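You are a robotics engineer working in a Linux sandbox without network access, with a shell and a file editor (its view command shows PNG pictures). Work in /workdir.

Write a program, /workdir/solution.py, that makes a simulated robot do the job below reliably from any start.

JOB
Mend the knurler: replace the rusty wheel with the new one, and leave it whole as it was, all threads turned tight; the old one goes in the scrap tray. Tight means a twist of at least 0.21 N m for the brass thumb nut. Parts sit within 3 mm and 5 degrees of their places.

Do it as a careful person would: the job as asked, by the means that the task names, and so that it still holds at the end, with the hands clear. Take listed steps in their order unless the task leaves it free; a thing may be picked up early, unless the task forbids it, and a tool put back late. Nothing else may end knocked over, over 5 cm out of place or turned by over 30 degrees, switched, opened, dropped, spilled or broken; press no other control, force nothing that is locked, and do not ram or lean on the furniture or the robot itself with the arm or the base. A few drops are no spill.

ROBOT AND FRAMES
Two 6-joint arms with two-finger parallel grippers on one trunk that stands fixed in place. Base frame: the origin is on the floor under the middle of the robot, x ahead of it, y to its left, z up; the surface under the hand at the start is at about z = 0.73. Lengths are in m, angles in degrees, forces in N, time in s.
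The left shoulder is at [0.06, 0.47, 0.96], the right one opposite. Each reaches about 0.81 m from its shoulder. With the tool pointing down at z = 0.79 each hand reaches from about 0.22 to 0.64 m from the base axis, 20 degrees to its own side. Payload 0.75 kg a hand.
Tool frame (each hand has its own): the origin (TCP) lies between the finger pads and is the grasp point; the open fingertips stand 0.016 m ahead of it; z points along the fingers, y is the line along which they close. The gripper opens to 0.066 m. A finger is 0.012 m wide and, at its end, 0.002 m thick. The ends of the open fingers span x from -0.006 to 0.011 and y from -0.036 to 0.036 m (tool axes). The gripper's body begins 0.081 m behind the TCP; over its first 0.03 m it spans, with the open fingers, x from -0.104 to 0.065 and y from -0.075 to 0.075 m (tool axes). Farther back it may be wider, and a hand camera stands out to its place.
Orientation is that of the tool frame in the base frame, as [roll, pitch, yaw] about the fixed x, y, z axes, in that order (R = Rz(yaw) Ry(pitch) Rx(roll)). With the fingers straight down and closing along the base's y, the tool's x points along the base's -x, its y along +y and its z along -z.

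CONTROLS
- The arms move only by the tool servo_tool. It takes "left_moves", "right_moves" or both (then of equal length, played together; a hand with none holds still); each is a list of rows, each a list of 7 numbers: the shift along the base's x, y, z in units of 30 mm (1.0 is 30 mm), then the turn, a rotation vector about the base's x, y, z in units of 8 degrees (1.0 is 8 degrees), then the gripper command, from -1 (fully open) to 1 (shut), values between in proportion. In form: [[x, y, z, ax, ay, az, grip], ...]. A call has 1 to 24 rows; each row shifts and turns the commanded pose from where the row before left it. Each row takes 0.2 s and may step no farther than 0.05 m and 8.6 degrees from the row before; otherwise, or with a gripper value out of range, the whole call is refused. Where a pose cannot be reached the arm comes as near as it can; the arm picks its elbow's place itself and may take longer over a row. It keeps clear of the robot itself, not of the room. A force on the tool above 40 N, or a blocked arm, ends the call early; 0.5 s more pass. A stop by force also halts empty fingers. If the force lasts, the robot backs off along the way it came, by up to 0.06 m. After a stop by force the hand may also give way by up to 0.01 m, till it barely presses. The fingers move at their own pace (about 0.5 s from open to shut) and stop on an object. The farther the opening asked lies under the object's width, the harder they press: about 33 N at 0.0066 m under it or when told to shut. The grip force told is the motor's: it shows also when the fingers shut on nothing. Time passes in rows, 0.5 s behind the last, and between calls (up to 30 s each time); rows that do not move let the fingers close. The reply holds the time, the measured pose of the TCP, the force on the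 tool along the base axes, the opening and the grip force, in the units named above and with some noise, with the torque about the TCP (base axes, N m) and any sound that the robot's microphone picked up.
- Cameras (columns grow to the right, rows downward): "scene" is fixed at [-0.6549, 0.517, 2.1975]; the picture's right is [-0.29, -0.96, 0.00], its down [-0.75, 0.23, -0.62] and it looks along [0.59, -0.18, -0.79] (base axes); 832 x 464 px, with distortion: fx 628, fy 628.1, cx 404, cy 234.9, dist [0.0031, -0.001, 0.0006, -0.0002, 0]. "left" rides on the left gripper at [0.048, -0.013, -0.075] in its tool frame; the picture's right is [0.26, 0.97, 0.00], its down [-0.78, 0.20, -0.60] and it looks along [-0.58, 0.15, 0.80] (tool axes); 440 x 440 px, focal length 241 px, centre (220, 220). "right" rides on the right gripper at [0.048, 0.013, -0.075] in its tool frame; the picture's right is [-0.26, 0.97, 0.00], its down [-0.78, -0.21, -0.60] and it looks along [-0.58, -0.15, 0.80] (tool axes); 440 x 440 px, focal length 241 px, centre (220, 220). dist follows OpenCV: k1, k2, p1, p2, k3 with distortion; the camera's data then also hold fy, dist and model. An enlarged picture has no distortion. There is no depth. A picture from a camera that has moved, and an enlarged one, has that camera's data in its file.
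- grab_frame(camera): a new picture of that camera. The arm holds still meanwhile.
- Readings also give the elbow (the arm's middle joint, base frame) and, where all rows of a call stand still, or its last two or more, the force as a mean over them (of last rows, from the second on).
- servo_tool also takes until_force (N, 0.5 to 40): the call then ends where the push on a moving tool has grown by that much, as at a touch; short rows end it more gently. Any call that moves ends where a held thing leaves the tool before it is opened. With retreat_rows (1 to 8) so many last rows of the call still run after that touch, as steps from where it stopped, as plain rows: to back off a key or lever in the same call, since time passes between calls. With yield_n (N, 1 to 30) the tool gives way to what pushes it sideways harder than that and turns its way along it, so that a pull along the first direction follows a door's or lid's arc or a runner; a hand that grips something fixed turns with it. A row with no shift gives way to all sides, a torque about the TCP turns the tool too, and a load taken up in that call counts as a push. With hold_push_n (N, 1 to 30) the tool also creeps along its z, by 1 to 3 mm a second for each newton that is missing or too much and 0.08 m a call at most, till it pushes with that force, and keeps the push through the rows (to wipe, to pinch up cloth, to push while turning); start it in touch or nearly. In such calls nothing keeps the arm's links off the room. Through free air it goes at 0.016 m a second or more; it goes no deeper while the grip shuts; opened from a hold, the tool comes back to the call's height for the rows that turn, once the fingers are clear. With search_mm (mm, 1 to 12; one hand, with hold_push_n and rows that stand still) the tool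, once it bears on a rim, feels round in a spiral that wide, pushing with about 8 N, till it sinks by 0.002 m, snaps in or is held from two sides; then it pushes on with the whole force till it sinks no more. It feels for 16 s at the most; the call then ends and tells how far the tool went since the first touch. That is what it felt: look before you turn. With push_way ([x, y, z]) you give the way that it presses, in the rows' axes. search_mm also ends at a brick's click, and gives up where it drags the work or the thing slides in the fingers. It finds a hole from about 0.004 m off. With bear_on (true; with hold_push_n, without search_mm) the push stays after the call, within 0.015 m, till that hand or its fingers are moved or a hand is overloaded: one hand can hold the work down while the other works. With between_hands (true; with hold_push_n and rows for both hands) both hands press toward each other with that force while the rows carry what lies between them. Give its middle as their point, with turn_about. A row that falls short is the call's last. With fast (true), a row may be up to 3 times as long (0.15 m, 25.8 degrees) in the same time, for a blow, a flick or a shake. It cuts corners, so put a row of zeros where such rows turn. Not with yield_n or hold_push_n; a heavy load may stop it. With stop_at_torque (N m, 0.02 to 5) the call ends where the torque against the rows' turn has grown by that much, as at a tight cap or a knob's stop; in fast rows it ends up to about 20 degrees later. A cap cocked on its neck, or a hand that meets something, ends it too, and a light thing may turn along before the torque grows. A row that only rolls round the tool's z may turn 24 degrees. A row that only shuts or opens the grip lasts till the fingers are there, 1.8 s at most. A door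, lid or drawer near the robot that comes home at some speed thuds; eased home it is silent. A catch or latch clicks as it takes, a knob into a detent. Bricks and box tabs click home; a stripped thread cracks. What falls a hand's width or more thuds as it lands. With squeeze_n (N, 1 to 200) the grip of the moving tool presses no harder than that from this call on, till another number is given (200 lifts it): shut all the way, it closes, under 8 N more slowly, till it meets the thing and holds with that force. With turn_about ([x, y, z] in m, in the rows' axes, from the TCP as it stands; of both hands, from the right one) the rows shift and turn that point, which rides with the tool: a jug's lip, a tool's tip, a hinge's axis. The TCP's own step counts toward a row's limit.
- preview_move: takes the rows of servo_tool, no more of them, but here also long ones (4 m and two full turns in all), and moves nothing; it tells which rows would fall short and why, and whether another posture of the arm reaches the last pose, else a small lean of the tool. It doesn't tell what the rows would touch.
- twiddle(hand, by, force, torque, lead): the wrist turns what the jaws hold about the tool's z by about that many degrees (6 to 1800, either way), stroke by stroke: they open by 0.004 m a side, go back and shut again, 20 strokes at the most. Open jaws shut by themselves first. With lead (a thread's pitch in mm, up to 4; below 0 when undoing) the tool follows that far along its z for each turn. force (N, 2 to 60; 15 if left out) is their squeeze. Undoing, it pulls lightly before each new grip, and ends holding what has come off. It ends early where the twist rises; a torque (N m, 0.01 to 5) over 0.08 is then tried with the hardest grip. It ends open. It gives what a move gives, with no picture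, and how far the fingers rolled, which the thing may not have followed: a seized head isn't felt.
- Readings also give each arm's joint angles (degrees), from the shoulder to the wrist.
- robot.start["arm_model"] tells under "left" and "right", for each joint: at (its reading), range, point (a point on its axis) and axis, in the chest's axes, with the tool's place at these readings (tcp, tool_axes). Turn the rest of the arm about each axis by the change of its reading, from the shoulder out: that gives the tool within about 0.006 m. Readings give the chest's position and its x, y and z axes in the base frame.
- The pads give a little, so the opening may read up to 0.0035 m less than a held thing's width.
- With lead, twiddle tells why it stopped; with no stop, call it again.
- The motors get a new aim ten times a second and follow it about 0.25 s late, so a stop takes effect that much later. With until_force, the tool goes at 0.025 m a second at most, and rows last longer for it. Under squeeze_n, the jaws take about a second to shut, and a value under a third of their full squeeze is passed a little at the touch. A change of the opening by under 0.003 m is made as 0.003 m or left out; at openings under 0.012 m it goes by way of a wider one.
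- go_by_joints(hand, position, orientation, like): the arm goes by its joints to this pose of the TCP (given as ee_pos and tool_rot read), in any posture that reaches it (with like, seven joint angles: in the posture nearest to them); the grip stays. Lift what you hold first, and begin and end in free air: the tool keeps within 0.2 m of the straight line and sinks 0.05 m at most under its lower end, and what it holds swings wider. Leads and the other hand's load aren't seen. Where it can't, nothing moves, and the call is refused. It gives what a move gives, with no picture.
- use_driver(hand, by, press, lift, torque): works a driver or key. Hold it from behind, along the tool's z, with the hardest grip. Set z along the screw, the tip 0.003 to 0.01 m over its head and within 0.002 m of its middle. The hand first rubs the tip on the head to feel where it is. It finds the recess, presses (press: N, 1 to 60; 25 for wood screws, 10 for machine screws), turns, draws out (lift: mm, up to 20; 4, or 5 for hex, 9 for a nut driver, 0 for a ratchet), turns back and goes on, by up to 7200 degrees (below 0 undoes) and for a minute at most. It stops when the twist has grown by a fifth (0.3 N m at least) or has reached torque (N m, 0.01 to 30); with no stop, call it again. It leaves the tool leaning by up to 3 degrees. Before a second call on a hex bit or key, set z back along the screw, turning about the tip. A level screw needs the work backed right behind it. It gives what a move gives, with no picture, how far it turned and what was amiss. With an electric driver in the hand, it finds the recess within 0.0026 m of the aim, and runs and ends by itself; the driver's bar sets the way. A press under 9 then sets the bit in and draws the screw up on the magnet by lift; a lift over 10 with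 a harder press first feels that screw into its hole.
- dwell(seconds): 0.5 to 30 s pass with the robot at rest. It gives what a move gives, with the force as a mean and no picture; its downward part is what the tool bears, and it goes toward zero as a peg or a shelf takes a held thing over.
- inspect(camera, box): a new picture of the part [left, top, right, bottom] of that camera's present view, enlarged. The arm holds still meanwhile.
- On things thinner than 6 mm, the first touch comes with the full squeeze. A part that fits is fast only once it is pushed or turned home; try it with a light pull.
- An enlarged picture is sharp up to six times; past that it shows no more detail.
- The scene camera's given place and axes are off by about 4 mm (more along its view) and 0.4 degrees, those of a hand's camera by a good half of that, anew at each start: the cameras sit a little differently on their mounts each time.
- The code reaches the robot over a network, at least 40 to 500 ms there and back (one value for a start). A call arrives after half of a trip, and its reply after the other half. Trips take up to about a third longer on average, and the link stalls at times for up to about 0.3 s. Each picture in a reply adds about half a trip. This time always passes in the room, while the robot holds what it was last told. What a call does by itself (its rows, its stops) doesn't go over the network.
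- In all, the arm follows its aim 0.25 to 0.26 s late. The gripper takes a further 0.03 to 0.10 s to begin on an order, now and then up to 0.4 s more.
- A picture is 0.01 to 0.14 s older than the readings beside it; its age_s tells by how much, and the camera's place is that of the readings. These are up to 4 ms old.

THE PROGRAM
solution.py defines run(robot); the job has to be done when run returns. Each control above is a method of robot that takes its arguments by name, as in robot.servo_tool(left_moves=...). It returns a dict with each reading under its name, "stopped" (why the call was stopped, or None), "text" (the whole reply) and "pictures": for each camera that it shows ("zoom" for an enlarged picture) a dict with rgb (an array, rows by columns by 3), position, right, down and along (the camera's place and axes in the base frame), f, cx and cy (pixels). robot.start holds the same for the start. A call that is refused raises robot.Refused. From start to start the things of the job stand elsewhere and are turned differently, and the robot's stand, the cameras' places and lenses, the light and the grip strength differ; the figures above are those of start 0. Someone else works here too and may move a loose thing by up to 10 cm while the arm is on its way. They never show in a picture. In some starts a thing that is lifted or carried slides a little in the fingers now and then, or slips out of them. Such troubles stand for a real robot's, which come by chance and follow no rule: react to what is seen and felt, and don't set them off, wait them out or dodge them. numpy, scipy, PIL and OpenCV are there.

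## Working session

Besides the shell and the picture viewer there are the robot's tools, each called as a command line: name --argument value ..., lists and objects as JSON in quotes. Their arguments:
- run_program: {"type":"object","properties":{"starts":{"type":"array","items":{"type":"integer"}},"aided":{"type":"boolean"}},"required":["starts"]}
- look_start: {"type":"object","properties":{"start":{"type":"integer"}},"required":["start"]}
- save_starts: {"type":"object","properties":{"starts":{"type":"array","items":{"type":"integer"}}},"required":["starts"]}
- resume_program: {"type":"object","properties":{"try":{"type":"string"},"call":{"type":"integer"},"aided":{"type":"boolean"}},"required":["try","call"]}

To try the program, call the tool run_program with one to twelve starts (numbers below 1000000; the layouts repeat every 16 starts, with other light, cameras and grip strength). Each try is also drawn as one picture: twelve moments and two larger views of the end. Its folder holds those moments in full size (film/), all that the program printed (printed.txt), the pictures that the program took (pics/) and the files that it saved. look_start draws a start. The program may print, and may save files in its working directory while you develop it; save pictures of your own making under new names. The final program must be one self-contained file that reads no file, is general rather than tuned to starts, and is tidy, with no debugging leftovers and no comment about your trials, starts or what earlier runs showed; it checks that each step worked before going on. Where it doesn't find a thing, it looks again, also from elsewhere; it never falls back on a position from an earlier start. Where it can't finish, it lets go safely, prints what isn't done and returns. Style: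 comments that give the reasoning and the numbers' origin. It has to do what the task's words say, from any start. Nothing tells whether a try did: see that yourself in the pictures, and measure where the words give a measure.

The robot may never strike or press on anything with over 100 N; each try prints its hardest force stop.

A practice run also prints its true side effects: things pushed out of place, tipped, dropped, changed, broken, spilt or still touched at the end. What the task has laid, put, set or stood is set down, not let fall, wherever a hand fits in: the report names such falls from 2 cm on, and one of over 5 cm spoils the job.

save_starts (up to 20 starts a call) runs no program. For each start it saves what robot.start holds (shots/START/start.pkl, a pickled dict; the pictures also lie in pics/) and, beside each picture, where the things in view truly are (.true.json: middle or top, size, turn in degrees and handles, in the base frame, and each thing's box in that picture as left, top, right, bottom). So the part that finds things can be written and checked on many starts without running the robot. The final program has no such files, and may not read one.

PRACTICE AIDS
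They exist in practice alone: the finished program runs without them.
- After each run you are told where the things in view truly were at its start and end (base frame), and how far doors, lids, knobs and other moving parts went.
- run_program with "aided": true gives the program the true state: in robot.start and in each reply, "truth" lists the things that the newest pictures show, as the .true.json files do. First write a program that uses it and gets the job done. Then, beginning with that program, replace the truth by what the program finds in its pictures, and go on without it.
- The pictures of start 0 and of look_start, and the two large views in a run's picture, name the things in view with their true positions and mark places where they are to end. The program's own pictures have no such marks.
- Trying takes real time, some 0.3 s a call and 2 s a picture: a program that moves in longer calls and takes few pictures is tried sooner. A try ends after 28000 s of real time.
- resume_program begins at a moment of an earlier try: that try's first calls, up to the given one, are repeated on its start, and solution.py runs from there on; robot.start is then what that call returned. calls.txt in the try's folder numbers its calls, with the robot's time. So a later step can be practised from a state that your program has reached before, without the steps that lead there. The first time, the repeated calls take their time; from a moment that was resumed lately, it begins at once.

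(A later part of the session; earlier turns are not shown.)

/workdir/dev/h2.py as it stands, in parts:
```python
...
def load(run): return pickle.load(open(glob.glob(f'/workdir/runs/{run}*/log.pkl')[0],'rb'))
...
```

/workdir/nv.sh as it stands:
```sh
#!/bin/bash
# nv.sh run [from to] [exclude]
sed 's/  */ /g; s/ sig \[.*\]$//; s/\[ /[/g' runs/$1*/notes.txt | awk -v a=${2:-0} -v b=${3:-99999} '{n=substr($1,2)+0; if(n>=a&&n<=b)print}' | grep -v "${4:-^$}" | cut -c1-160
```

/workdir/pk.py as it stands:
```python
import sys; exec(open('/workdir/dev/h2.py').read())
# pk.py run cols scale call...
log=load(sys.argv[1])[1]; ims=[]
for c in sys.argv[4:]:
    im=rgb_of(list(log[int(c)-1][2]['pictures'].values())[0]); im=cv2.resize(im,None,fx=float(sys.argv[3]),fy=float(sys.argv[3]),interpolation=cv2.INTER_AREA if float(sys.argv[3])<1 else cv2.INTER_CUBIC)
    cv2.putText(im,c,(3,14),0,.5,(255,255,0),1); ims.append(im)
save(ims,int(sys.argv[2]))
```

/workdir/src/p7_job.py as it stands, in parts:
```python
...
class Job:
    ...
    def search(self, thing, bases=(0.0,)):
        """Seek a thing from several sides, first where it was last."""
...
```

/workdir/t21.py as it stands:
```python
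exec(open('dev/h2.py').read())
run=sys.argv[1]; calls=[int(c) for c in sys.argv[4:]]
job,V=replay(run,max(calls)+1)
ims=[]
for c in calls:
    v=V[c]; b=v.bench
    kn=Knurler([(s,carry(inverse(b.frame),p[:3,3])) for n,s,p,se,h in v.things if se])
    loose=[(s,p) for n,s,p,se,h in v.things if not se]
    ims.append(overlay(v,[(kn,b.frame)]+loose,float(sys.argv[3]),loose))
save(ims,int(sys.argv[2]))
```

```bash
cd /workdir && cat t60.py; python3 t60.py 042_start338 146 162 right; python3 t60.py 042_start338 199 220 right; python3 - <<'E'
import pickle
s,log=pickle.load(open('runs/042_start338/log.pkl','rb'))
for i in (151,152,159,208): print(i,log[i][0],log[i][2]['text'][:900]);print()
E
```

```text
exec(open('/workdir/dev/h2.py').read())
log=load(sys.argv[1])[1]; side=sys.argv[4]
for i in range(int(sys.argv[2])-1,int(sys.argv[3])):
    n,k,r=log[i]
    if side+'_ee_pos' not in r: print(i+1,n); continue
    rows=np.array(k.get(side+'_moves',[[0]*7]))
    print(i+1,n[:5],len(rows),np.round(rows[:,:3].sum(0)*30),np.round(rows[:,3:6].sum(0)*8),r[side+'_ee_pos'],r[side+'_tool_rot'],'F',r[side+'_wrist_force'],'J',np.round(r[side+'_joint angles']).astype(int),str(r['stopped'])[:30], re.sub(r'\s+',' ',r['text'])[:0])
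146 servo 3 [ 5.  6. 17.] [ 2. -2.  0.] [0.3812, -0.0823, 0.7937] [-175.2, -1.5, 148.1] F [0.7, 0.5, -3.3] J [50 45  0 72  1 68 81] None 
147 servo 2 [-1. -2. -6.] [-1.  0. -0.] [0.3818, -0.0819, 0.7943] [-175.5, -1.4, 148.2] F [2.4, 2.6, -0.1] J [50 45  0 72  1 67 81] None 
148 servo 7 [ 1.  1. 64.] [ 1. -1. -0.] [0.3812, -0.0831, 0.8466] [-175.0, -1.4, 148.3] F [2.2, 2.8, -6.4] J [50 40  0 70  1 75 81] None 
149 servo 6 [-22. -59.  -3.] [ 1.  2. 45.] [0.3615, -0.1365, 0.852] [-178.3, -4.8, -166.5] F [5.1, 6.0, -6.0] J [47 30  0 88  1 67 33] None 
150 inspect
151 inspect
152 servo 4 [ -5.   1. -94.] [-1.  1.  0.] [0.3589, -0.1367, 0.7722] [-178.0, -4.6, -166.3] F [0.5, 0.0, -1.2] J [48 38  0 91  1 56 33] None 
153 servo 11 [0. 0. 0.] [0. 0. 0.] [0.3592, -0.1362, 0.7684] [-178.0, -4.5, -166.2] F [0.0, -0.3, 3.2] J [48 38  0 91  1 56 33] None 
154 servo 3 [ 2.  2. 89.] [ 1. -1. -0.] [0.3565, -0.1386, 0.8415] [-177.3, -5.6, -166.3] F [0.4, 0.4, -6.7] J [48 31  0 89  1 67 34] None 
155 go_by 1 [0 0 0] [0 0 0] [0.3543, -0.1415, 0.8425] [-176.7, -6.4, -166.4] F [0.5, 1.2, -1.7] J [48 31  0 89  1 68 34] None 
156 servo 2 [ 7.  8. 15.] [ 3. -1. 15.] [0.3567, -0.1378, 0.8451] [-178.7, -6.4, -152.2] F [-0.2, 1.0, -5.8] J [48 31  0 88  1 68 19] None 
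157 inspect
158 inspect
159 servo 4 [ -2.  -3. -90.] [-1.  1.  0.] [0.36, -0.1352, 0.7712] [-178.9, -5.5, -151.5] F [0.0, 0.5, 0.1] J [48 39  0 90  1 57 19] None 
160 servo 11 [0. 0. 0.] [0. 0. 0.] [0.3602, -0.1349, 0.7688] [-179.0, -5.2, -151.4] F [0.5, -0.1, 2.6] J [48 39  0 90  1 56 18] None 
161 servo 3 [ 2.  2. 88.] [ 1. -1. -0.] [0.3566, -0.1389, 0.841] [-178.6, -6.5, -151.1] F [-0.5, 0.4, -6.2] J [48 31  0 88  1 67 18] None 
162 go_by 1 [0 0 0] [0 0 0] [0.3537, -0.1422, 0.8424] [-178.2, -7.7, -151.2] F [-1.0, 0.3, -1.7] J [48 31  0 88  1 69 18] None 
199 servo 2 [  4.  -3. -60.] [ 0. -0. -0.] [0.355, -0.1361, 0.7794] [179.8, -4.1, -136.1] F [0.7, 0.9, 2.7] J [48 36  0 92  1 56  4] None 
200 servo 1 [ 1. -0. -6.] [-1. -0. -0.] [0.3556, -0.1387, 0.7711] [-179.7, -4.6, -135.9] F [-0.6, -1.8, 2.3] J [48 37  0 92  0 55  4] None 
201 servo 1 [0. 0. 6.] [ 0. -0. -0.] [0.3555, -0.1393, 0.7708] [-179.7, -4.8, -136.5] F [1.7, 2.3, -1.1] J [48 38  0 92  0 55  5] None 
202 servo 1 [-1. -1.  0.] [-0.  0.  0.] [0.3542, -0.1408, 0.771] [-179.6, -5.2, -136.6] F [2.9, 2.1, -1.4] J [48 37  0 92  0 56  5] None 
203 servo 2 [ 0.  0. -0.] [ 0. -0. -0.] [0.354, -0.1411, 0.771] [-179.6, -5.3, -136.9] F [2.0, 3.0, 0.7] J [48 37  0 92  0 56  5] None 
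204 servo 9 [ 1.  1. 86.] [ 1. -1.  0.] [0.351, -0.1434, 0.8457] [-179.7, -6.3, -136.9] F [-0.1, -0.1, -6.2] J [48 29  0 90  0 67  5] None 
205 servo 4 [ 2.  2. -6.] [ -1.   1. -30.] [0.3535, -0.1379, 0.8508] [-177.9, -5.2, -166.1] F [-2.6, -3.2, -2.8] J [48 29  0 89  1 67 33] None 
206 inspect
207 inspect
208 servo 3 [ -0.  -2. -89.] [-1.  1. -1.] [0.3562, -0.1358, 0.7711] [-178.1, -5.6, -167.4] F [-1.5, -2.4, 5.3] J [48 38  0 91  2 57 34] None 
209 servo 11 [0. 0. 0.] [0. 0. 0.] [0.3563, -0.1357, 0.771] [-178.2, -5.6, -167.5] F [-0.8, 0.7, 4.7] J [48 38  0 91  2 57 34] None 
210 servo 3 [ 2.  2. 86.] [ 1. -1. -0.] [0.354, -0.1395, 0.8396] [-177.2, -6.4, -167.8] F [0.7, 0.3, -5.7] J [48 31  0 89  2 67 35] None 
211 go_by 1 [0 0 0] [0 0 0] [0.3524, -0.1424, 0.8405] [-176.5, -7.1, -167.8] F [1.2, 0.3, -1.7] J [48 31  0 89  1 68 35] None 
212 servo 8 [-72. 100.   6.] [ 5.  2. 61.] [0.2799, -0.0469, 0.8449] [177.1, -6.5, -106.7] F [-4.8, -7.2, -2.2] J [ 62  37   0  77   2  73 -12] None 
213 grab_frame
214 inspect
215 servo 3 [  3.  -0. -84.] [ 0. -0.  0.] [0.2863, -0.0442, 0.7689] [177.6, -5.4, -106.4] F [-2.3, -2.8, 0.2] J [ 62  44   0  79   1  62 -13] stopped in row 3 (right hand): 
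216 servo 5 [ -1.  -2. -27.] [-1.  0.  0.] [0.2866, -0.0423, 0.7685] [177.7, -5.0, -106.4] F [1.1, 3.2, 0.7] J [ 62  44   0  79   1  62 -13] stopped in row 4 (right hand): 
217 servo 2 [0. 0. 0.] [0. 0. 0.] [0.285, -0.045, 0.7696] [177.5, -6.0, -106.4] F [-1.7, -4.7, 0.3] J [ 62  44   0  79   1  63 -13] None 
218 servo 3 [ 1.  1. 89.] [ 1. -1. -0.] [0.286, -0.0429, 0.8472] [177.5, -5.8, -106.2] F [0.4, -0.1, -3.0] J [ 62  37   0  76   1  73 -12] None 
219 go_by 1 [0 0 0] [0 0 0] [0.2846, -0.0459, 0.8484] [177.3, -6.8, -106.2] F [-0.2, -0.5, 0.4] J [ 62  37   0  76   1  74 -12] None 
220 servo 14 [ -16. -364.  149.] [ -2.  -6. -75.] [0.2696, -0.405, 1.0] [-177.2, -3.1, 178.2] F [3.0, 1.8, 0.8] J [ 19 -23   0 124  -2  82  21] None 
151 servo_tool clock: 260.3
left_ee_pos: [0.2682, 0.4018, 1.0002]
left_tool_rot: [176.9, 3.7, -178.5]
left_wrist_force: [0.1, 0.1, -0.2]
left_torque: [0.02, -0.01, -0.04]
left_width: 0.0456
left_grasp_force: 0.0
left_joint angles: [22.1, -27.1, 0.0, 127.7, -4.5, 77.4, 24.5]
left_elbow: [-0.018, 0.501, 1.2541]
right_ee_pos: [0.3589, -0.1367, 0.7722]
right_tool_rot: [-178.0, -4.6, -166.3]
right_wrist_force: [0.5, 0.0, -1.2]
right_torque: [-0.02, 0.08, 0.02]
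right_width: 0.0474
right_grasp_force: 32.5
right_joint angles: [47.7, 38.0, 0.0, 90.9, 1.1, 56.1, 33.2]
right_elbow: [0.216, -0.299, 1.16]
right joints allow a turn about the tool's z of: [140.0, -200.0]
chest position: [-0.0001, 0.0, 0.9598]
chest axes: [[1.0, 0.0, 0.0], [0.0, 1.0, 0.0], [0.0, 0.0, 1.0]]

152 servo_tool clock: 263.1
left_ee_pos: [0.2682, 0.4019, 1.0002]
left_tool_rot: [176.9, 3.7, -178.5]
left_wrist_force: [0.4, -1.0, 0.3]
left_mean force: [0.51, -0.1, -0.14]
left_torque: [0.01, -0.01, -0.05]
left_width: 0.0456
left_grasp_force: 0.1
left_joint angles: [22.1, -27.1, 0.0, 127.7, -4.5, 77.4, 24.5]
left_elbow: [-0.018, 0.501, 1.2541]
right_ee_pos: [0.3592, -0.1362, 0.7684]
right_tool_rot: [-178.0, -4.5, -166.2]
right_wrist_force: [0.0, -0.3, 3.2]
right_mean force: [-0.56, -0.88, 4.05]
right_torque: [-0.07, -0.1, 0.01]
right_width: 0.0474
right_grasp_force: 33.0
right_joint angles: [47.8, 38.5, 0.0, 90.9, 1.0, 55.6, 33.2]
right_elbow: [0.2169, -0.297, 1.158]
right joints allow a turn about the tool's z of: [140.0, -200.0]
chest position: [-0.0001, 0.0, 0.9598]
chest axes: [[1.0, 0.0, 0.0], [0.0, 1.0, 0.0], [0.0, 0.0, 1.0]]

159 servo_tool clock: 271.2
left_ee_pos: [0.2681, 0.4019, 1.0002]
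left_tool_rot: [176.9, 3.7, -178.5]
left_wrist_force: [0.7, 0.1, 0.2]
left_mean force: [0.4, -0.21, -0.08]
left_torque: [-0.02, 0.05, -0.07]
left_width: 0.0456
left_grasp_force: 0.1
left_joint angles: [22.0, -27.2, 0.0, 127.7, -4.4, 77.4, 24.5]
left_elbow: [-0.0181, 0.502, 1.2541]
right_ee_pos: [0.3602, -0.1349, 0.7688]
right_tool_rot: [-179.0, -5.2, -151.4]
right_wrist_force: [0.5, -0.1, 2.6]
right_mean force: [-0.12, 0.17, 4.36]
right_torque: [-0.03, -0.14, -0.07]
right_width: 0.0474
right_grasp_force: 32.9
right_joint angles: [47.8, 38.9, 0.0, 90.0, 0.9, 56.3, 18.5]
right_elbow: [0.218, -0.2959, 1.1559]
right joints allow a turn about the tool's z of: [150.0, -190.0]
chest position: [-0.0001, 0.0, 0.9598]
chest axes: [[1.0, 0.0, 0.0], [0.0, 1.0, 0.0], [0.0, 0.0, 1.0]]

208 servo_tool clock: 326.4
left_ee_pos: [0.2681, 0.402, 1.0004]
left_tool_rot: [176.9, 3.8, -178.4]
left_wrist_force: [0.6, 0.1, 0.5]
left_mean force: [0.08, -0.08, 0.06]
left_torque: [-0.03, 0.0, -0.02]
left_width: 0.0456
left_grasp_force: 0.1
left_joint angles: [22.0, -27.2, 0.0, 127.7, -4.4, 77.4, 24.6]
left_elbow: [-0.0181, 0.502, 1.2541]
right_ee_pos: [0.3563, -0.1357, 0.771]
right_tool_rot: [-178.2, -5.6, -167.5]
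right_wrist_force: [-0.8, 0.7, 4.7]
right_mean force: [-0.19, 0.29, 4.55]
right_torque: [-0.12, -0.04, 0.1]
right_width: 0.0461
right_grasp_force: 28.9
right_joint angles: [47.7, 38.4, 0.0, 90.6, 2.1, 56.7, 33.8]
right_elbow: [0.217, -0.298, 1.1581]
right joints allow a turn about the tool's z of: [140.0, -210.0]
chest position: [-0.0002, 0.0, 0.9598]
chest axes: [[1.0, 0.0, 0.0001], [0.0, 1.0, 0.0], [-0.0001, 0.0, 1.0]]
```

```bash
cd /workdir && python3 - <<'E'
import glob,re,numpy as np,collections
D=collections.defaultdict(list)
for f in sorted(glob.glob('runs/0[2-4]*/notes.txt')):
    side=None
    for l in open(f):
        m=re.search(r'leg (.*?) (left|right)',l)
        if m: side=m.group(2)
        m=re.search(r'\] down (.*?) \[(.*)\]',l)
        if m:
            v=[float(x) for x in m.group(2).split()]
            D[(m.group(1),side)].append((v[2],f.split('/')[1]))
for k,v in D.items():
    z=np.array([a for a,b in v]); print(k,len(z),np.round(np.percentile(z,[0,5,25,50,75,95,100]),1), sorted(v)[-6:])
E
```

```text
Traceback (most recent call last):
  File "<stdin>", line 10, in <module>
ValueError: could not convert string to float: '-0.07]'
```

```bash
cd /workdir && python3 - <<'E'
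import glob,re,numpy as np,collections
D=collections.defaultdict(list)
for f in sorted(glob.glob('runs/0[2-4]*/notes.txt')):
    side=None
    for l in open(f):
        m=re.search(r'leg (.*?) (left|right)',l)
        if m: side=m.group(2)
        m=re.search(r'\] down (.*?) \[(.*?)\]',l)
        if m:
            v=[float(x) for x in m.group(2).split()]
            D[(m.group(1),side)].append((v[2],f.split('/')[1]))
for k,v in D.items():
    z=np.array([a for a,b in v]); print(k,len(z),np.round(np.percentile(z,[0,5,25,50,75,95,100]),1), sorted(v)[-9:])
E
./nv.sh 042_start338 0 100 | grep "fix\|anchor\|down\|found"
```

```text
('a thumb nut', 'left') 121 [-3.2 -1.1  0.   0.6  1.6  2.6  8.8] [(2.33, '021_start32'), (2.56, '025_start48'), (2.58, '040_start306'), (3.73, '042_start336'), (3.87, '024_start31'), (4.91, '030_start80'), (5.21, '040_start306'), (5.21, '041_start306'), (8.83, '031_start80')]
('the bridge', 'left') 55 [-0.9 -0.6 -0.1  0.4  0.9  3.   9.3] [(1.2, '032_start96'), (1.49, '025_start63'), (1.54, '035_start208'), (1.89, '029_start48'), (2.32, '025_start34'), (3.04, '032_start85'), (3.05, '040_start314'), (4.41, '042_start341'), (9.29, '035_start218')]
('the rusty wheel', 'left') 24 [ 0.   0.5  1.   2.9  5.   7.6 10.3] [(4.26, '035_start216'), (4.89, '029_start48'), (5.0, '035_start208'), (5.1, '032_start96'), (5.16, '025_start48'), (5.32, '040_start304'), (7.26, '042_start336'), (7.67, '025_start40'), (10.3, '035_start218')]
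('the rusty wheel', 'right') 88 [-4.6 -1.1  1.8  3.6  6.4 12.9 88.4] [(11.42, '042_start339'), (12.38, '042_start338'), (12.78, '042_start338'), (12.82, '042_start338'), (12.9, '042_start338'), (13.0, '042_start338'), (14.61, '032_start90'), (19.32, '042_start338'), (88.4, '035_start213')]
('a thumb nut', 'right') 102 [-3.6 -1.4  0.3  0.7  1.6  2.6  9.7] [(2.45, '035_start212'), (2.55, '032_start94'), (2.59, '024_start18'), (2.6, '032_start84'), (2.98, '040_start308'), (3.51, '025_start39'), (3.59, '035_start208'), (4.24, '040_start308'), (9.7, '042_start339')]
('the bridge', 'right') 36 [-0.9 -0.5 -0.2  0.1  0.5  1.1  4.6] [(0.49, '025_start60'), (0.55, '029_start73'), (0.59, '029_start45'), (0.61, '024_start19'), (0.79, '042_start349'), (0.85, '032_start92'), (0.94, '029_start75'), (1.58, '034_start86'), (4.55, '034_start86')]
('the new wheel', 'left') 8 [-2.3 -2.3 -1.8 -0.1  1.9  3.9  4.9] [(-2.29, '032_start94'), (-2.27, '040_start318'), (-1.64, '036_start222'), (-1.6, '036_start221'), (1.36, '029_start45'), (1.79, '040_start317'), (2.04, '042_start349'), (4.93, '032_start81')]
[7] fix left True True 0.6473 408 err [17.37 23. 2.39 -3.85 3.36 -4.22]
[7] anchor [433.54 39.8 ] -85.78 [array([0. , -0. , 2.39, -3.97, 3.22, -0. ])]
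[9] fix left True True 0.6959 461 err [-3.08 -0.03 0.84 -3.74 3.38 0.11]
[16] fix right True True 0.7351 479 err [10.15 12.54 -0.43 3.35 -2.5 4.9 ]
[17] anchor [429.84 32.45] -89.12 [array([-0.71, -3.75, 0.84, -3.64, 3.49, -3.23]), array([-0.71, -3.75, 0.84, -3.64, 3.49, -3.23]), array([0.55, 7.27, -0.43, 3
[17] found the new wheel [418.65 196.12 729.15] -3.338
[17] found the scrap tray [355.11 -132.47 726.24] 13.21
[19] fix right False True 0.7677 340 err [-0.33 8.61 0.6 3.28 -2.03 1.54]
[48] down a thumb nut [-0.48 -0.61 1.34 0.28 -0.37 -0.48]
[54] fix left False True 0.801 317 err [0.35 -2.21 1.29 -3.38 3.33 -1.43]
[86] down a thumb nut [-1.59 1.91 0.13 -0.01 0.39 -0.45]
[91] fix left False True 0.8099 484 err [-0.11 -1.84 1.38 -3.57 2.91 -1.64]
```

```bash
cd /workdir && ./nv.sh 042_start346 | grep -n "INJECT\|SETBACK\|GAVE"; ./nv.sh 042_start350 | grep -n "INJECT\|SETBACK\|GAVE"; cat runs/042_start346/printed.txt
```

```text
33:[54] INJECT a thumb nut [-112.79 -16.59 103.75] 0
34:[54] SETBACK the left hand was stopped: injected drop
137:[171] GAVE UP a thumb nut was not found Traceback (most recent call last):
52:[94] INJECT a thumb nut [-182.54 1.28 13.04] 0
53:[94] SETBACK the left hand was stopped: injected drop
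67:[126] INJECT the bridge [-1.59 -0.39 91.52] 0
68:[126] SETBACK the left hand was stopped: injected drop
75:[147] INJECT the bridge [-70.21 -78.79 109.87] 0
76:[147] SETBACK the left hand was stopped: injected drop
82:[156] SETBACK the bridge no longer lies as it did
87:[164] SETBACK the bridge no longer lies as it did
92:[172] SETBACK the bridge no longer lies as it did
97:[180] SETBACK the bridge no longer lies as it did
102:[188] SETBACK the bridge no longer lies as it did
107:[196] SETBACK the bridge no longer lies as it did
108:[196] GAVE UP too much went wrong with the bridge Traceback (most recent call last):
Stopped: a thumb nut was not found. Not done: take off the first thumb nut, take off the second thumb nut, lift off the bridge, lay the rusty wheel in the tray, put in the new wheel, put back the bridge, screw on the first thumb nut, screw on the second thumb nut.
```

```bash
cd /workdir && ./nv.sh 042_start350 110 200; ./nv.sh 042_start346 50 100
```

```text
[112] held a thumb nut 0.7526 50 [1.46 -0.14 -1.76 0.03 -1.66 0. ]
[114] press 4 {} None [-3.1, 1.8, 8.1] 0.0286
[114] down a thumb nut [-2.12 1.27 -0.28 0.2 0.24 0.23]
[117] leg the bridge left 7.442 lean 0 True take -89.54 put [-90.08 -97.78 0. ] -89.54
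[119] fix left False True 0.7684 375 err [-2.2 -0.11 -0.52 -3.28 -0.07 -2.99]
[123] grip the bridge left 0.0316 [0.74 0. -1.03 0. 0.08 0. ] 33
[126] INJECT the bridge [-1.59 -0.39 91.52] 0
[126] SETBACK the left hand was stopped: injected drop
[131] fix left True False 0.8002 80 err [-2.2 -0.11 -0.52 -3.28 -0.07 -2.99]
[132] check the bridge Bridge 0.9019 380 [4.58 -0.58 -38.54 -0.74 -1.63 0.41]
[132] leg the bridge left 5.725 lean 0 True take -88.79 put [-90.08 -97.78 0. ] -89.54
[135] check the bridge Bridge 0.7759 218 [-4.86 -1.27 -2.08 0.34 0.1 -0.99]
[143] grip the bridge left 0.0316 [-1.31 0. -1.81 0. -0.35 0. ] 33.1
[144] lifted 0.0316 [0.21 -2.34 5.52 -1.02 -0.44 -0.18] [0.2, -0.3, -4.9]
[147] INJECT the bridge [-70.21 -78.79 109.87] 0
[147] SETBACK the left hand was stopped: injected drop
[151] fix left True False 0.8286 127 err [-2.2 -0.11 -0.52 -3.28 -0.07 -2.99]
[152] check the bridge Bridge 0.0357 36 [-15.73 7.79 -1.54 -0.04 -0.15 -0.18]
[153] check the bridge BridgeOnEdge 0.96 144 [-0.88 1.3 1.37 0.07 -0.31 2.46]
[153] leg the bridge left 0.695 lean 0 True take -87.54 put [-60. -88.02 0. ] -89.54
[156] check the bridge BridgeOnEdge 0.5714 48 [-6. -1.02 0.05 -0.03 0. -1.05]
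[156] SETBACK the bridge no longer lies as it did
[160] fix left True False 0.7923 156 err [-2.2 -0.11 -0.52 -3.28 -0.07 -2.99]
[161] check the bridge BridgeOnEdge 0.96 144 [-0.17 -0.12 -0.4 -0.01 -0.27 0.15]
[161] leg the bridge left 0.749 lean 0 True take -87.4 put [-60. -88.02 0. ] -89.54
[164] check the bridge Bridge 0.1392 82 [-14.4 -0.88 -3.77 0.1 0.04 -1.11]
[164] SETBACK the bridge no longer lies as it did
[168] fix left True False 0.8049 161 err [-2.2 -0.11 -0.52 -3.28 -0.07 -2.99]
[169] check the bridge BridgeOnEdge 0.96 144 [0.14 -0.04 -0.05 -0.01 -0.25 -0.03]
[169] leg the bridge left 0.8003 lean 0 True take -87.43 put [-60. -88.02 0. ] -89.54
[172] check the bridge Bridge 0.1411 82 [-14.6 -1.59 -2.31 0.07 0.03 -1.09]
[172] SETBACK the bridge no longer lies as it did
[176] fix left True False 0.7783 160 err [-2.2 -0.11 -0.52 -3.28 -0.07 -2.99]
[177] check the bridge BridgeOnEdge 0.96 144 [0.29 -0.09 0.21 -0. -0.23 0.01]
[177] leg the bridge left 0.8467 lean 0 True take -87.42 put [-60. -88.02 0. ] -89.54
[180] check the bridge Bridge 0.1622 85 [-14.68 -1.2 -2.45 0.01 0.04 -1.09]
[180] SETBACK the bridge no longer lies as it did
[184] fix left True False 0.8063 161 err [-2.2 -0.11 -0.52 -3.28 -0.07 -2.99]
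[185] check the bridge BridgeOnEdge 0.96 144 [0.01 -0.22 -0.26 -0.02 -0.23 0.01]
[185] leg the bridge left 0.8933 lean 0 True take -87.41 put [-60. -88.02 0. ] -89.54
[188] check the bridge Bridge 0.1548 83 [-15.02 -1.27 -2.64 0.13 0.04 -1.08]
[188] SETBACK the bridge no longer lies as it did
[192] fix left True False 0.774 155 err [-2.2 -0.11 -0.52 -3.28 -0.07 -2.99]
[193] check the bridge BridgeOnEdge 0.96 144 [-0.11 0.44 0.13 -0.02 -0.19 -0. ]
[193] leg the bridge left 0.9718 lean 0 True take -87.41 put [-10.32 -128.42 0. ] -89.54
[196] check the bridge Bridge 0.1181 83 [-14.61 2.12 -2.73 0.07 0.03 -1.12]
[196] SETBACK the bridge no longer lies as it did
[196] GAVE UP too much went wrong with the bridge Traceback (most recent call last):
[199] real 425 s cpu 20 clock [331.6]
[50] pull 12.59 0.7705 [1.6, -0.9, -2.9] 0.0286
[50] leg a thumb nut left 0.04527 lean 0.1566 True take None put [-148. -25.3 0. ] -30
[54] INJECT a thumb nut [-112.79 -16.59 103.75] 0
[54] SETBACK the left hand was stopped: injected drop
[58] fix left True True 0.7525 468 err [-1.05 0.28 -2.5 -0.17 -4. -4.97]
[59] check a thumb nut Nut 0.06497 10 [-1.12 -13.62 0.32 -0.01 0. -0. ]
[60] check a thumb nut Nut 0 0 [0. 0. 0. 0. 0. 0.]
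[61] check a thumb nut Nut 0.2475 23 [2.18 -1.61 -0.58 -0.1 -0.02 -0. ]
[62] check a thumb nut UpturnedNut 0.1657 12 [-3.54 -13.12 -2.61 0.01 -0. -0. ]
[63] check a thumb nut Nut 0.137 8 [-5.36 0.64 0.01 -0.01 -0.01 -0. ]
[64] check a thumb nut Nut 0.1683 19 [0.45 -1.12 -1.16 0.01 0.04 0. ]
[65] check a thumb nut Nut 0.1855 15 [0.27 -8.75 -1.04 0.01 0.05 0. ]
[66] check a thumb nut Nut 0.1812 16 [-0.46 -5.67 -1.06 -0.03 0.08 0. ]
[67] check a thumb nut UpturnedNut 0.2427 20 [0.08 2.16 0.51 -0.04 -0.07 -0.1 ]
[68] check a thumb nut Nut 0.1161 12 [-15.04 7.62 -2.93 0.02 -0.01 -0. ]
[70] fix left True True 0.8379 525 err [-3.39 0.35 -2.4 0.18 -4.29 -4.63]
[71] check a thumb nut UpturnedNut 0.06011 6 [-9.14 -3.44 -0.31 0.01 -0.01 0. ]
[72] check a thumb nut UpturnedNut 0.2674 22 [0.5 3.7 -0.67 0. -0.02 0. ]
[73] check a thumb nut Nut 0.1035 14 [-6.25 -1.63 -0.72 0.01 -0. 0.01]
[74] check a thumb nut Nut 0.1319 13 [2.41 -0.83 0.96 -0.03 -0.03 -0. ]
[75] check a thumb nut Nut 0.3119 25 [1.7 -1.34 -1.04 -0.01 -0.1 0.01]
[76] check a thumb nut UpturnedNut 0.1727 20 [-2.3 -2.73 0.88 -0.01 0.01 -0. ]
[77] check a thumb nut Nut 0.1336 13 [2.77 -0.39 0.76 -0.01 -0.03 -0. ]
[78] check a thumb nut Nut 0.2542 20 [-1.39 0.85 -2.02 0.02 0.07 -2.37]
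[79] check a thumb nut UpturnedNut 0.2407 17 [12.75 -1.91 3.95 -0.01 -0.07 -0. ]
[80] check a thumb nut UpturnedNut 0.08361 8 [4.15 0.92 0.77 -0.02 -0.02 0. ]
[82] fix left True False 0.7169 114 err [-3.39 0.35 -2.4 0.18 -4.29 -4.63]
[83] check a thumb nut Nut 0.03348 3 [-12.01 -14.85 -1.89 0.01 -0.01 0. ]
[84] check a thumb nut Nut 0.2121 22 [1.77 -0.26 0.32 -0.02 -0.04 -0. ]
[85] check a thumb nut UpturnedNut 0.249 23 [-0.96 -1.96 -1.21 -0.04 -0.04 -0.52]
[86] check a thumb nut UpturnedNut 0.1092 12 [5.09 0.23 1.48 -0.04 0. -0. ]
[87] check a thumb nut Nut 0.2391 21 [1.18 0.63 -1.23 -0.12 -0.02 0.03]
[88] check a thumb nut UpturnedNut 0.2682 21 [-1.45 -1.83 0.79 -0.02 0.14 -0.01]
[89] check a thumb nut Nut 0.1211 11 [-6.93 -0.38 -2.68 -0.01 0.03 -0. ]
[90] check a thumb nut UpturnedNut 0.335 27 [-0.69 1.97 2.83 0. 0.01 0.19]
[91] check a thumb nut Nut 0.2891 24 [-0.49 0.05 -2.98 -0.15 0.09 2.57]
[92] check a thumb nut Nut 0.3415 28 [1.04 -0.27 -1.67 -0.1 -0.04 1.81]
[94] fix left True False 0.86 209 err [-3.39 0.35 -2.4 0.18 -4.29 -4.63]
[95] check a thumb nut UpturnedNut 0.1401 11 [-0.5 1.28 0.82 -0.07 -0.05 -0. ]
[96] check a thumb nut UpturnedNut 0.1709 16 [1.74 4.1 -0.66 -0. 0.01 -0. ]
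[97] check a thumb nut UpturnedNut 0.111 11 [-6.36 -17.8 -4.03 0.04 -0.01 -0. ]
[98] check a thumb nut Nut 0.2245 20 [-0.7 0.53 0.05 0.02 -0.03 -0. ]
[99] check a thumb nut UpturnedNut 0.2327 19 [1.66 2.22 0.2 0.01 -0.01 0. ]
[100] check a thumb nut Nut 0.3045 25 [-0.46 0.41 -0.35 0.1 0.05 0. ]
```

```bash
cd /workdir && INJ=1 SRC=old/src_042 python3 t21.py 042_start350 3 1.0 151 153 156 161 164 196 && cp pics/m.png pics/a.png; python3 pk.py 042_start346 3 1.0 58 61 70 75 90 92
```

```text
Trying again: the left hand was stopped: injected drop
Trying again: the left hand was stopped: injected drop
Trying again: the left hand was stopped: injected drop
Trying again: the bridge no longer lies as it did
Trying again: the bridge no longer lies as it did
Trying again: the bridge no longer lies as it did
Trying again: the bridge no longer lies as it did
Trying again: the bridge no longer lies as it did
Trying again: the bridge no longer lies as it did
replay ended: Trouble('too much went wrong with the bridge') 196
```

View /workdir/pics/a.png

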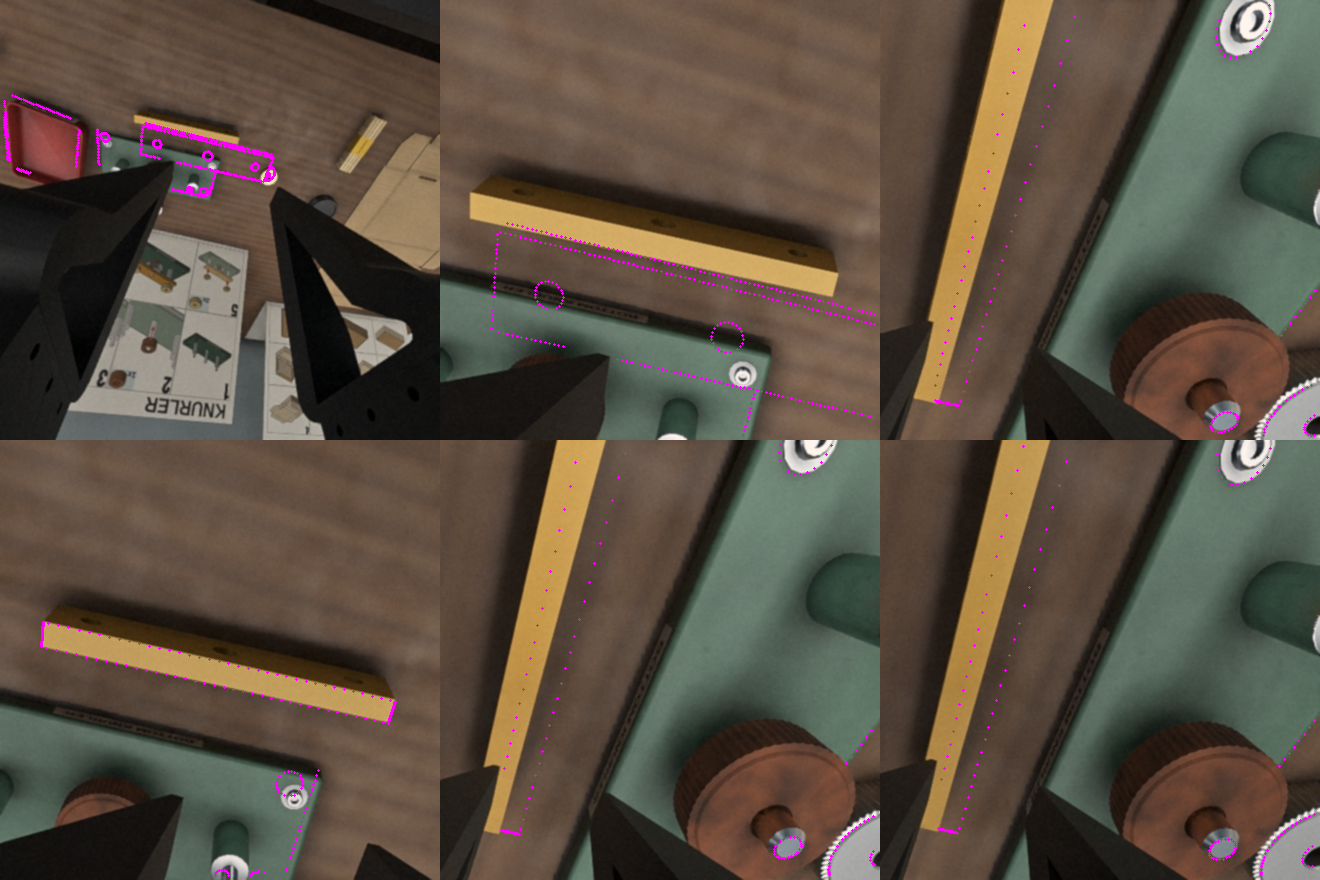

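View /workdir/pics/m.png

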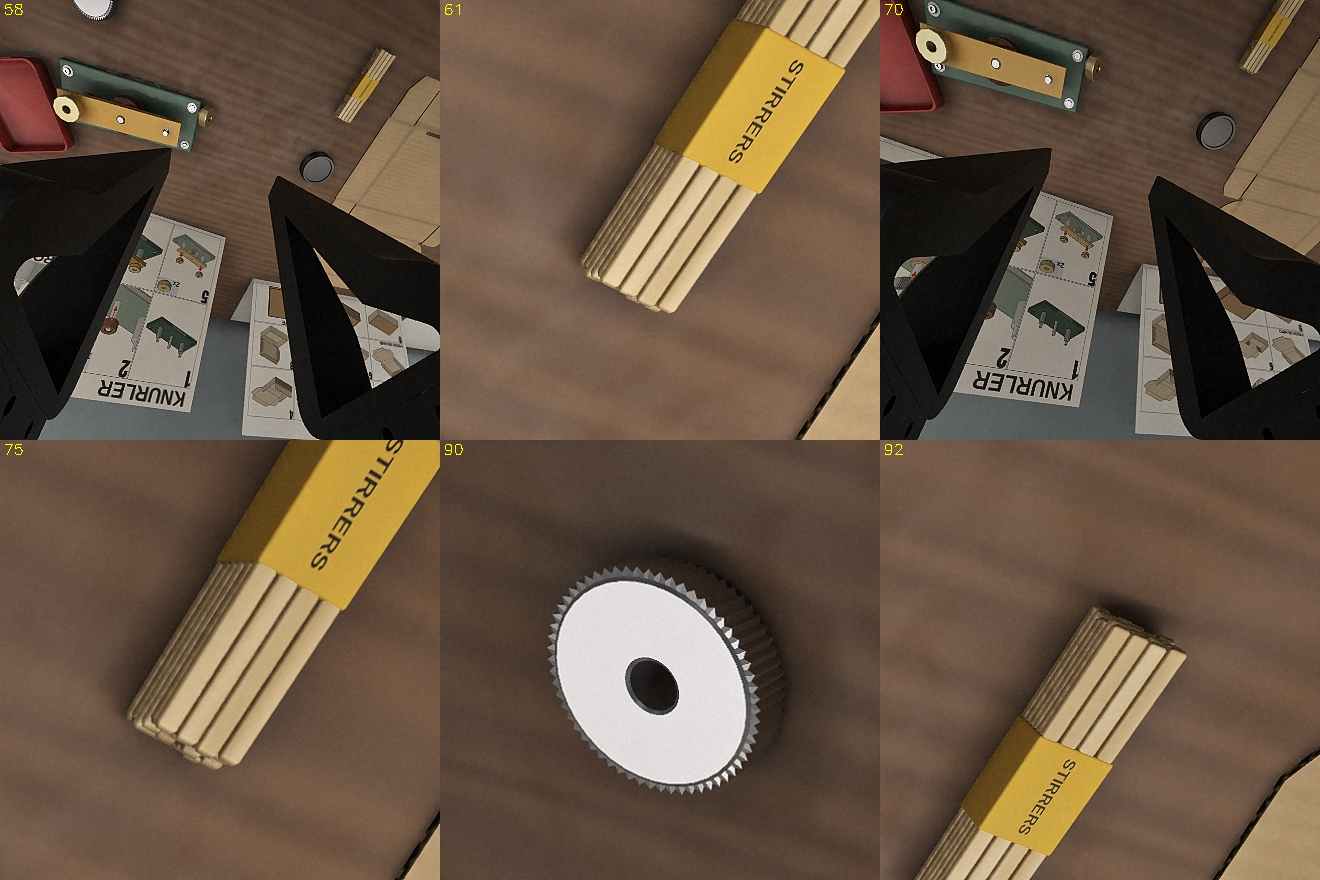

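```bash
cd /workdir && cat src/p2_edges.py; cat dev/h2.py
```

```text
# ---------------------------------------------------------------- pictures and edges

class View:
    """A picture with its camera's pose, and the pixels that the fingers cover."""

    def __init__(self, picture, gains=1.0):
        self.rgb = cv2.GaussianBlur((picture["rgb"] * gains).astype(np.float32), (0, 0), 0.7)
        self.focal = picture["f"]
        self.centre = np.array([picture["cx"], picture["cy"]])
        self.size = np.array(self.rgb.shape[1::-1])
        axes = np.column_stack([picture["right"], picture["down"], picture["along"]])
        self.pose = pose_of(picture["position"], square_up(axes))
        self.covered = np.zeros(self.rgb.shape[:2], np.uint8)

    def placed(self, pose):
        other = copy.copy(self)
        other.pose = pose
        return other

    def without(self, hulls):
        """The same view, with these convex sets of points covered as well."""
        other = copy.copy(self)
        other.covered = self.covered.copy()
        for hull in hulls:
            if carry(inverse(self.pose), hull)[:, 2].min() > 0:
                outline = cv2.convexHull(np.clip(self.pixels(hull), -9999, 9999).astype(np.int32))
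                cv2.fillConvexPoly(other.covered, outline, 1)
        return other

    def pixels(self, points):
        seen = carry(inverse(self.pose), points)
        return seen[..., :2] / np.maximum(seen[..., 2:], 1e-4) * self.focal + self.centre

    def shows(self, pixels, border=4):
        inside = ((pixels > border) & (pixels < self.size - border)).all(-1)
        index = np.clip(pixels, 0, self.size - 1).astype(int)
        return inside & (self.covered[index[..., 1], index[..., 0]] == 0)

    def colours(self, pixels):
        # Pixel middles lie at halves in the camera's figures, at whole numbers in OpenCV's.
        at = (pixels - 0.5).astype(np.float32)
        return cv2.remap(self.rgb, at[..., 0], at[..., 1], cv2.INTER_LINEAR,
                         borderMode=cv2.BORDER_REPLICATE)


Tone = namedtuple("Tone", "red blue light")


def tone(rgb):
    """Log ratios of red and blue to green, which light and shade leave alone, and log brightness."""
    logs = np.log(rgb + 6)
    return Tone(logs[..., 0] - logs[..., 1], logs[..., 2] - logs[..., 1], logs.mean(-1))


# Each camera is balanced so that the table shows in this tone.
WOOD = Tone(0.22, -0.19, 4.45)


def against_wood(view, pixels):
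    return Tone(*(value - usual for value, usual in zip(tone(view.colours(pixels)), WOOD)))


def over(value, limit, soft=0.04):
    """A soft 'value > limit', from 0 to 1."""
    return 0.5 + 0.5 * np.tanh((value - limit) / (2 * soft))


# How well the tones just inside (a) and outside (b) an edge suit its kind.
EDGE_KINDS = {
    "green": lambda a, b: over(-a.red, 0.02) * over(b.red - a.red, 0.12),
    "yellow": lambda a, b: over(-a.blue, 0.35) * over(b.blue - a.blue, 0.22),
    "yellow top": lambda a, b: over(-a.blue, 0.35) * over(a.light - b.light, 0.15),
    "brass": lambda a, b: over(-a.blue, 0.15) * over(b.blue - a.blue, 0.09),
    "red": lambda a, b: over(a.red, 0.3) * over(a.red - b.red, 0.15),
    "washer": lambda a, b: over(a.light - b.light, 0.2) * over(-b.red, 0.05),
    "bright": lambda a, b: over(a.light - b.light, 0.15),
    "dark": lambda a, b: over(b.light - a.light, 0.2),
    "any": lambda a, b: over(abs(a.light - b.light) + abs(a.blue - b.blue), 0.15),
}

# Points on an edge, its direction there, the way out of the face that it bounds, and its weight.
Edge = namedtuple("Edge", "kind points along out weight")
Fit = namedtuple("Fit", "pose share count sigma")


def line_edge(kind, start, end, out, weight=1.0, step=1.5 * MM):
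    start, end = np.array(start, float), np.array(end, float)
    count = max(2, int(norm(end - start) / step))
    points = start + ((np.arange(count) + 0.5) / count)[:, None] * (end - start)
    return Edge(kind, points, np.tile(unit(end - start), (count, 1)), np.tile(out, (count, 1)), weight)


def ring_edge(kind, middle, radius, weight=1.0):
    count = 12 * max(2, int(radius / (3 * MM)))
    angle = (np.arange(count) + 0.5) * 2 * np.pi / count
    out = np.column_stack([np.cos(angle), np.sin(angle), 0 * angle])
    return Edge(kind, middle + radius * out, np.cross(UP, out), out, weight)


def visible_edges(view, shape, pose, blockers):
    """Per edge of the shape: the edge, and its visible points with their pixels and normals."""
    eye = view.pose[:3, 3]
    edges = shape.edges(carry(inverse(pose), eye))
    points = carry(pose, np.vstack([edge.points for edge in edges]))
    free = view.shows(view.pixels(points))
    # An edge is tested from 2 mm nearer to the eye, so that its own solid does not hide it.
    points += 2 * MM * unit(eye - points)
    for other, place in [(shape, pose), *blockers]:
        back = inverse(place)
        for solid in other.solids:
            free &= ~hides(solid, carry(back, points), carry(back, eye))
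    for edge, shown in zip(edges, np.split(free, np.cumsum([len(edge.points) for edge in edges]))):
        if shown.any():
            pixels, ahead, outside = (view.pixels(carry(pose, (edge.points + 1e-4 * step)[shown]))
                                      for step in (0, edge.along, edge.out))
            normals = unit(ahead - pixels)[:, ::-1] * [-1, 1]
            normals *= np.sign(((outside - pixels) * normals).sum(1))[:, None]
            yield edge, edge.points[shown], pixels, normals


def seek_edges(view, kind, pixels, normals, reach):
    """How far along each normal (pixels) the best edge of this kind lies, and whether there is one."""
    steps = np.arange(-np.ceil(reach) - 3, np.ceil(reach) + 3.1, 0.5)
    line = pixels[:, None] + steps[None, :, None] * normals[:, None]
    side = (normals[:, ::-1] * [-1, 1])[:, None]
    profile = sum(view.colours(line + k * side) for k in (-1, 0, 1)) / 3
    steps = steps[6:-6]
    slope = norm(profile[:, 7:-5] - profile[:, 5:-7], axis=-1)
    peak = np.zeros(slope.shape, bool)
    peak[:, 1:-1] = (slope[:, 1:-1] >= slope[:, :-2]) & (slope[:, 1:-1] > slope[:, 2:])
    suits = EDGE_KINDS[kind](tone(profile[:, 2:-10]), tone(profile[:, 10:-2]))
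    score = peak * suits * slope / (slope + 10) * np.exp(-0.8 * (steps / reach) ** 2)
    rows, best = np.arange(len(pixels)), np.clip(score.argmax(1), 1, len(steps) - 2)
    before, at, after = (slope[rows, best + k] for k in (-1, 0, 1))
    fraction = np.clip((before - after) / (2 * (before - 2 * at + after) - 1e-9), -0.5, 0.5)
    return steps[best] + 0.5 * fraction, score[rows, best] > 0.15


def slide(view, shape, pose, reach, blockers=()):
    """The pose shifted across the line of sight, by up to reach (m), to where its edges suit best."""
    depth = carry(inverse(view.pose), pose[:3, 3])[2]
    span = reach / depth * view.focal
    step = max(1.0, span / 25)
    shifts = np.stack(np.meshgrid(*[np.arange(-span, span + step, step)] * 2), -1)
    straddle = max(2.0, 1.3 * MM / depth * view.focal, step)
    score, middle = np.zeros(shifts.shape[:2]), []
    for edge, points, pixels, normals in visible_edges(view, shape, pose, blockers):
        middle.append(points)
        at = pixels[::3, None] + shifts.reshape(1, -1, 2)
        across = straddle * normals[::3, None]
        suits = EDGE_KINDS[edge.kind](tone(view.colours(at - across)), tone(view.colours(at + across)))
        score += (suits * view.shows(at)).sum(0).reshape(score.shape)
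    if not middle:
        return pose
    score = cv2.GaussianBlur(score, (0, 0), 1.0) * (1 - 0.1 * (norm(shifts, axis=-1) / span) ** 2)
    shift = shifts[np.unravel_index(score.argmax(), score.shape)]
    depth = carry(inverse(view.pose) @ pose, np.vstack(middle).mean(0))[2]
    return pose_of(view.pose[:3, :2] @ shift * depth / view.focal) @ pose


def fit(views, shape, guess, sigma, start=None, pivot=None, blockers=(), reach=4 * MM):
    """The shape's pose from its edges in the views. guess and sigma are what was known before
    (turns about pivot); the search begins at start, reach wide, and narrows."""
    pivot = guess[:3, 3] if pivot is None else pivot
    pose = guess if start is None else start
    reaches = [reach * 0.6 ** k for k in range(9) if reach * 0.6 ** k > 0.7 * MM] + [0.6 * MM] * 2
    for width in reaches:
        found, sought = [], np.zeros(2)
        for view in views:
            for edge, points, pixels, normals in visible_edges(view, shape, pose, blockers):
                scale = view.focal / carry(inverse(view.pose) @ pose, points)[:, 2].mean()
                wide = max(2.0, width * scale)
                offsets, good = seek_edges(view, edge.kind, pixels, normals, wide)
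                # Long straight edges also fit a shape that has slid along them, so the edges that
                # face along the shape and those that face across it are counted apart.
                facing = (normals @ (view.pixels(carry(pose, points[0] + np.eye(3)[:2] * MM)) - pixels[0]).T) ** 2
                facing /= facing.sum(1, keepdims=True)
                sought += facing.sum(0)
                # An edge is placed to 0.3 px, and a shape is only so true.
                noise = np.hypot(0.3, shape.true_to * scale) / np.sqrt(edge.weight)
                found.append((view, points[good], (pixels + offsets[:, None] * normals)[good],
                              normals[good], facing[good], noise, max(1.5 * noise, wide / 4)))
        for _ in range(4):
            moved = gap(pose @ inverse(guess) @ pose_of(pivot), pose_of(pivot))
            centre = pivot + moved[:3]
            normal, pull, count = np.diag(sigma ** -2.0), moved / sigma ** 2, np.zeros(2)
            for view, points, targets, normals, facing, noise, outlier in found:
                points = carry(pose, points)
                seen = carry(inverse(view.pose), points)
                miss = ((view.pixels(points) - targets) * normals).sum(1)
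                slope = np.column_stack([normals, -(normals * seen[:, :2]).sum(1) / seen[:, 2]])
                slope = (slope * view.focal / seen[:, 2:]) @ view.pose[:3, :3].T
                rows = np.hstack([slope, np.cross(points - centre, slope)])
                # Neighbours on an edge share their errors, so ten count as one.
                weights = 0.1 / noise ** 2 / (1 + (miss / outlier) ** 2)
                normal, pull = normal + rows.T @ (weights[:, None] * rows), pull + rows.T @ (weights * miss)
                count += facing[abs(miss) < 2.5 * noise].sum(0)
            pose = nudged(pose, -np.linalg.solve(normal, pull), centre)
    return Fit(pose, (count / (sought + 3)).min(), count.sum(), np.sqrt(np.diag(inverse(normal))))

import pickle,sys,json,glob,re,time,numpy as np,cv2
from PIL import Image
exec(''.join(open(f).read() for f in sorted(glob.glob(__import__('os').environ.get('SRC','/workdir/src')+'/p*.py'))))
np.set_printoptions(precision=2,suppress=True,linewidth=220)
def mmdeg(v): return np.r_[v[:3]/MM,v[3:]/DEG]
QUIET=[False]; CALL=[0]
def note(*a):
    if not QUIET[0]: print('[%d]'%CALL[0],*[('%.4g'%x if isinstance(x,float) else x) for x in a])
class End(Exception): pass
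def load(run): return pickle.load(open(glob.glob(f'/workdir/runs/{run}*/log.pkl')[0],'rb'))
def rgb_of(p): return cv2.imdecode(p['png'],1)
class Replay:
    replay=True
    class Refused(Exception): pass
    def __init__(s,run,upto=None):
        s.start,s.log=load(run); s.i=0; s.upto=upto or len(s.log)
    def __getattr__(s,n):
        def f(**k):
            if s.i>=s.upto: raise End('end')
            m,kk,r=s.log[s.i]; s.i+=1; CALL[0]=s.i
            if m!=n: raise End(f'call {s.i}: asked {n}, logged {m}')
            if 'refused' in r: raise s.Refused(r['refused'])
            return {**r,'pictures':{a:{**p,'rgb':rgb_of(p)} for a,p in r.get('pictures',{}).items()}}
        return f
def replay(run,upto=None,quiet=True):
    """returns job, {call: view}; each view has .items (shapes with poses) as known right after it was taken"""
    V={}; old=Hand.look; job=Job(Replay(run,upto)); QUIET[0]=quiet
    def look(self,*a,**k):
        v=old(self,*a,**k); v.tool=self.pose; v.bench=copy.copy(job.bench); v.things=[(t.name,t.shape,t.pose,t.seated,t.hand is not None) for t in job.bench.things if t.place is not None]; v.camera=self.camera; V[CALL[0]]=v; return v
    Hand.look=look
    try: job.mend()
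    except (End,Trouble,Setback) as e: print('replay ended:',repr(e),CALL[0])
    finally: Hand.look=old; QUIET[0]=False
    return job,V
def overlay(view,items,sc=2,blockers=()):
    im=cv2.resize(view.rgb.clip(0,255).astype(np.uint8),None,fx=sc,fy=sc,interpolation=cv2.INTER_CUBIC)
    for shape,pose in items:
        for e,p,px,n in visible_edges(view,shape,pose,blockers):
            for q in px: cv2.circle(im,tuple(int(v) for v in q*sc),1,(255,0,255),-1)
    return im
def save(ims,cols,path='/workdir/pics/m.png'):
    h=max(i.shape[0] for i in ims); w=max(i.shape[1] for i in ims); M=np.zeros((h*((len(ims)+cols-1)//cols),w*cols,3),np.uint8)
    for k,i in enumerate(ims): M[k//cols*h:k//cols*h+i.shape[0],k%cols*w:k%cols*w+i.shape[1]]=i
    Image.fromarray(M).save(path)
def flat(view,pose,r,n=500):
    a=np.linspace(-r,r,n); X,Y=np.meshgrid(a,-a); return view.colours(view.pixels(carry(pose,np.stack([X,Y,0*X],-1)))).clip(0,255).astype(np.uint8)
def radial(view,pose,rs,a0=0,a1=360):
    A,Rr=np.meshgrid(np.radians(np.linspace(a0,a1,180)),rs); return tone(view.colours(view.pixels(carry(pose,np.stack([Rr*np.cos(A),Rr*np.sin(A),0*A],-1)))))
def load_views(f):
    out={}
    for k,d in pickle.load(open(f,'rb')).items():
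        w=View.__new__(View); w.__dict__.update(d); out[k]=w
    return out
def ground(bench):
    im=np.zeros((*bench.ground.shape,3),np.uint8); im[bench.ground==1]=(150,110,70); im[bench.ground==-1]=(200,200,255)
    for shape,pose in bench.all_but():
        for so in shape.solids:
            i,j=cells_of(carry(pose,rim_of(so))); cv2.polylines(im,[cv2.convexHull(np.column_stack([j,i]).astype(np.int32))],True,(0,255,0))
    return im[::-1,::-1].copy()
def scatter(panels,cols=3,W=480,H=360):
    ims=[]
    for title,x,y,*c in panels:
        x,y=np.array(x,float),np.array(y,float); im=np.full((H,W,3),255,np.uint8)
        fx=lambda v:int(45+(v-x.min())/(np.ptp(x)+1e-9)*(W-55)); fy=lambda v:int(H-25-(v-y.min())/(np.ptp(y)+1e-9)*(H-50))
        for v in np.linspace(x.min(),x.max(),6): cv2.line(im,(fx(v),20),(fx(v),H-20),(225,)*3); cv2.putText(im,'%.3g'%v,(fx(v)-18,H-6),0,0.4,(0,0,0))
        for v in np.linspace(y.min(),y.max(),6): cv2.line(im,(40,fy(v)),(W,fy(v)),(225,)*3); cv2.putText(im,'%.3g'%v,(0,fy(v)+4),0,0.4,(0,0,0))
        for k,(a,b) in enumerate(zip(x,y)): cv2.circle(im,(fx(a),fy(b)),2,[(0,0,220),(220,0,0),(0,160,0),(200,120,0)][int(c[0][k])%4] if c else (0,0,220),-1)
        cv2.putText(im,title,(60,14),0,0.5,(0,0,0)); ims.append(im)
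    save(ims,cols)
class FakeHand:
    def __init__(s,v): s.camera=v['camera']; s.side=v['side']; s.error=np.zeros(6)
    def learn(s,view): s.error=gap(view.pose@inverse(s.camera),view.read)
def case(d):
    v=View.__new__(View); v.__dict__.update(d['view']); v.rgb=v.rgb.astype(np.float32); v.hand=FakeHand(d['view']); b=Bench(); b.frame=d['frame']
    for t,(n,p,se,held) in zip(b.things,d['things']):
        if p is not None: t.rests(p,se)
    for t in b.nuts:
        if t.seated: t.seat=carry(inverse(b.frame),t.pose[:3,3])
    return v,b
def cases(*runs): return [d for r in runs for d in pickle.load(open(f'/workdir/dev/cases_{r}.pkl','rb'))]

if __import__('os').environ.get('INJ'): exec(open('/workdir/dev/inject.py').read())
```

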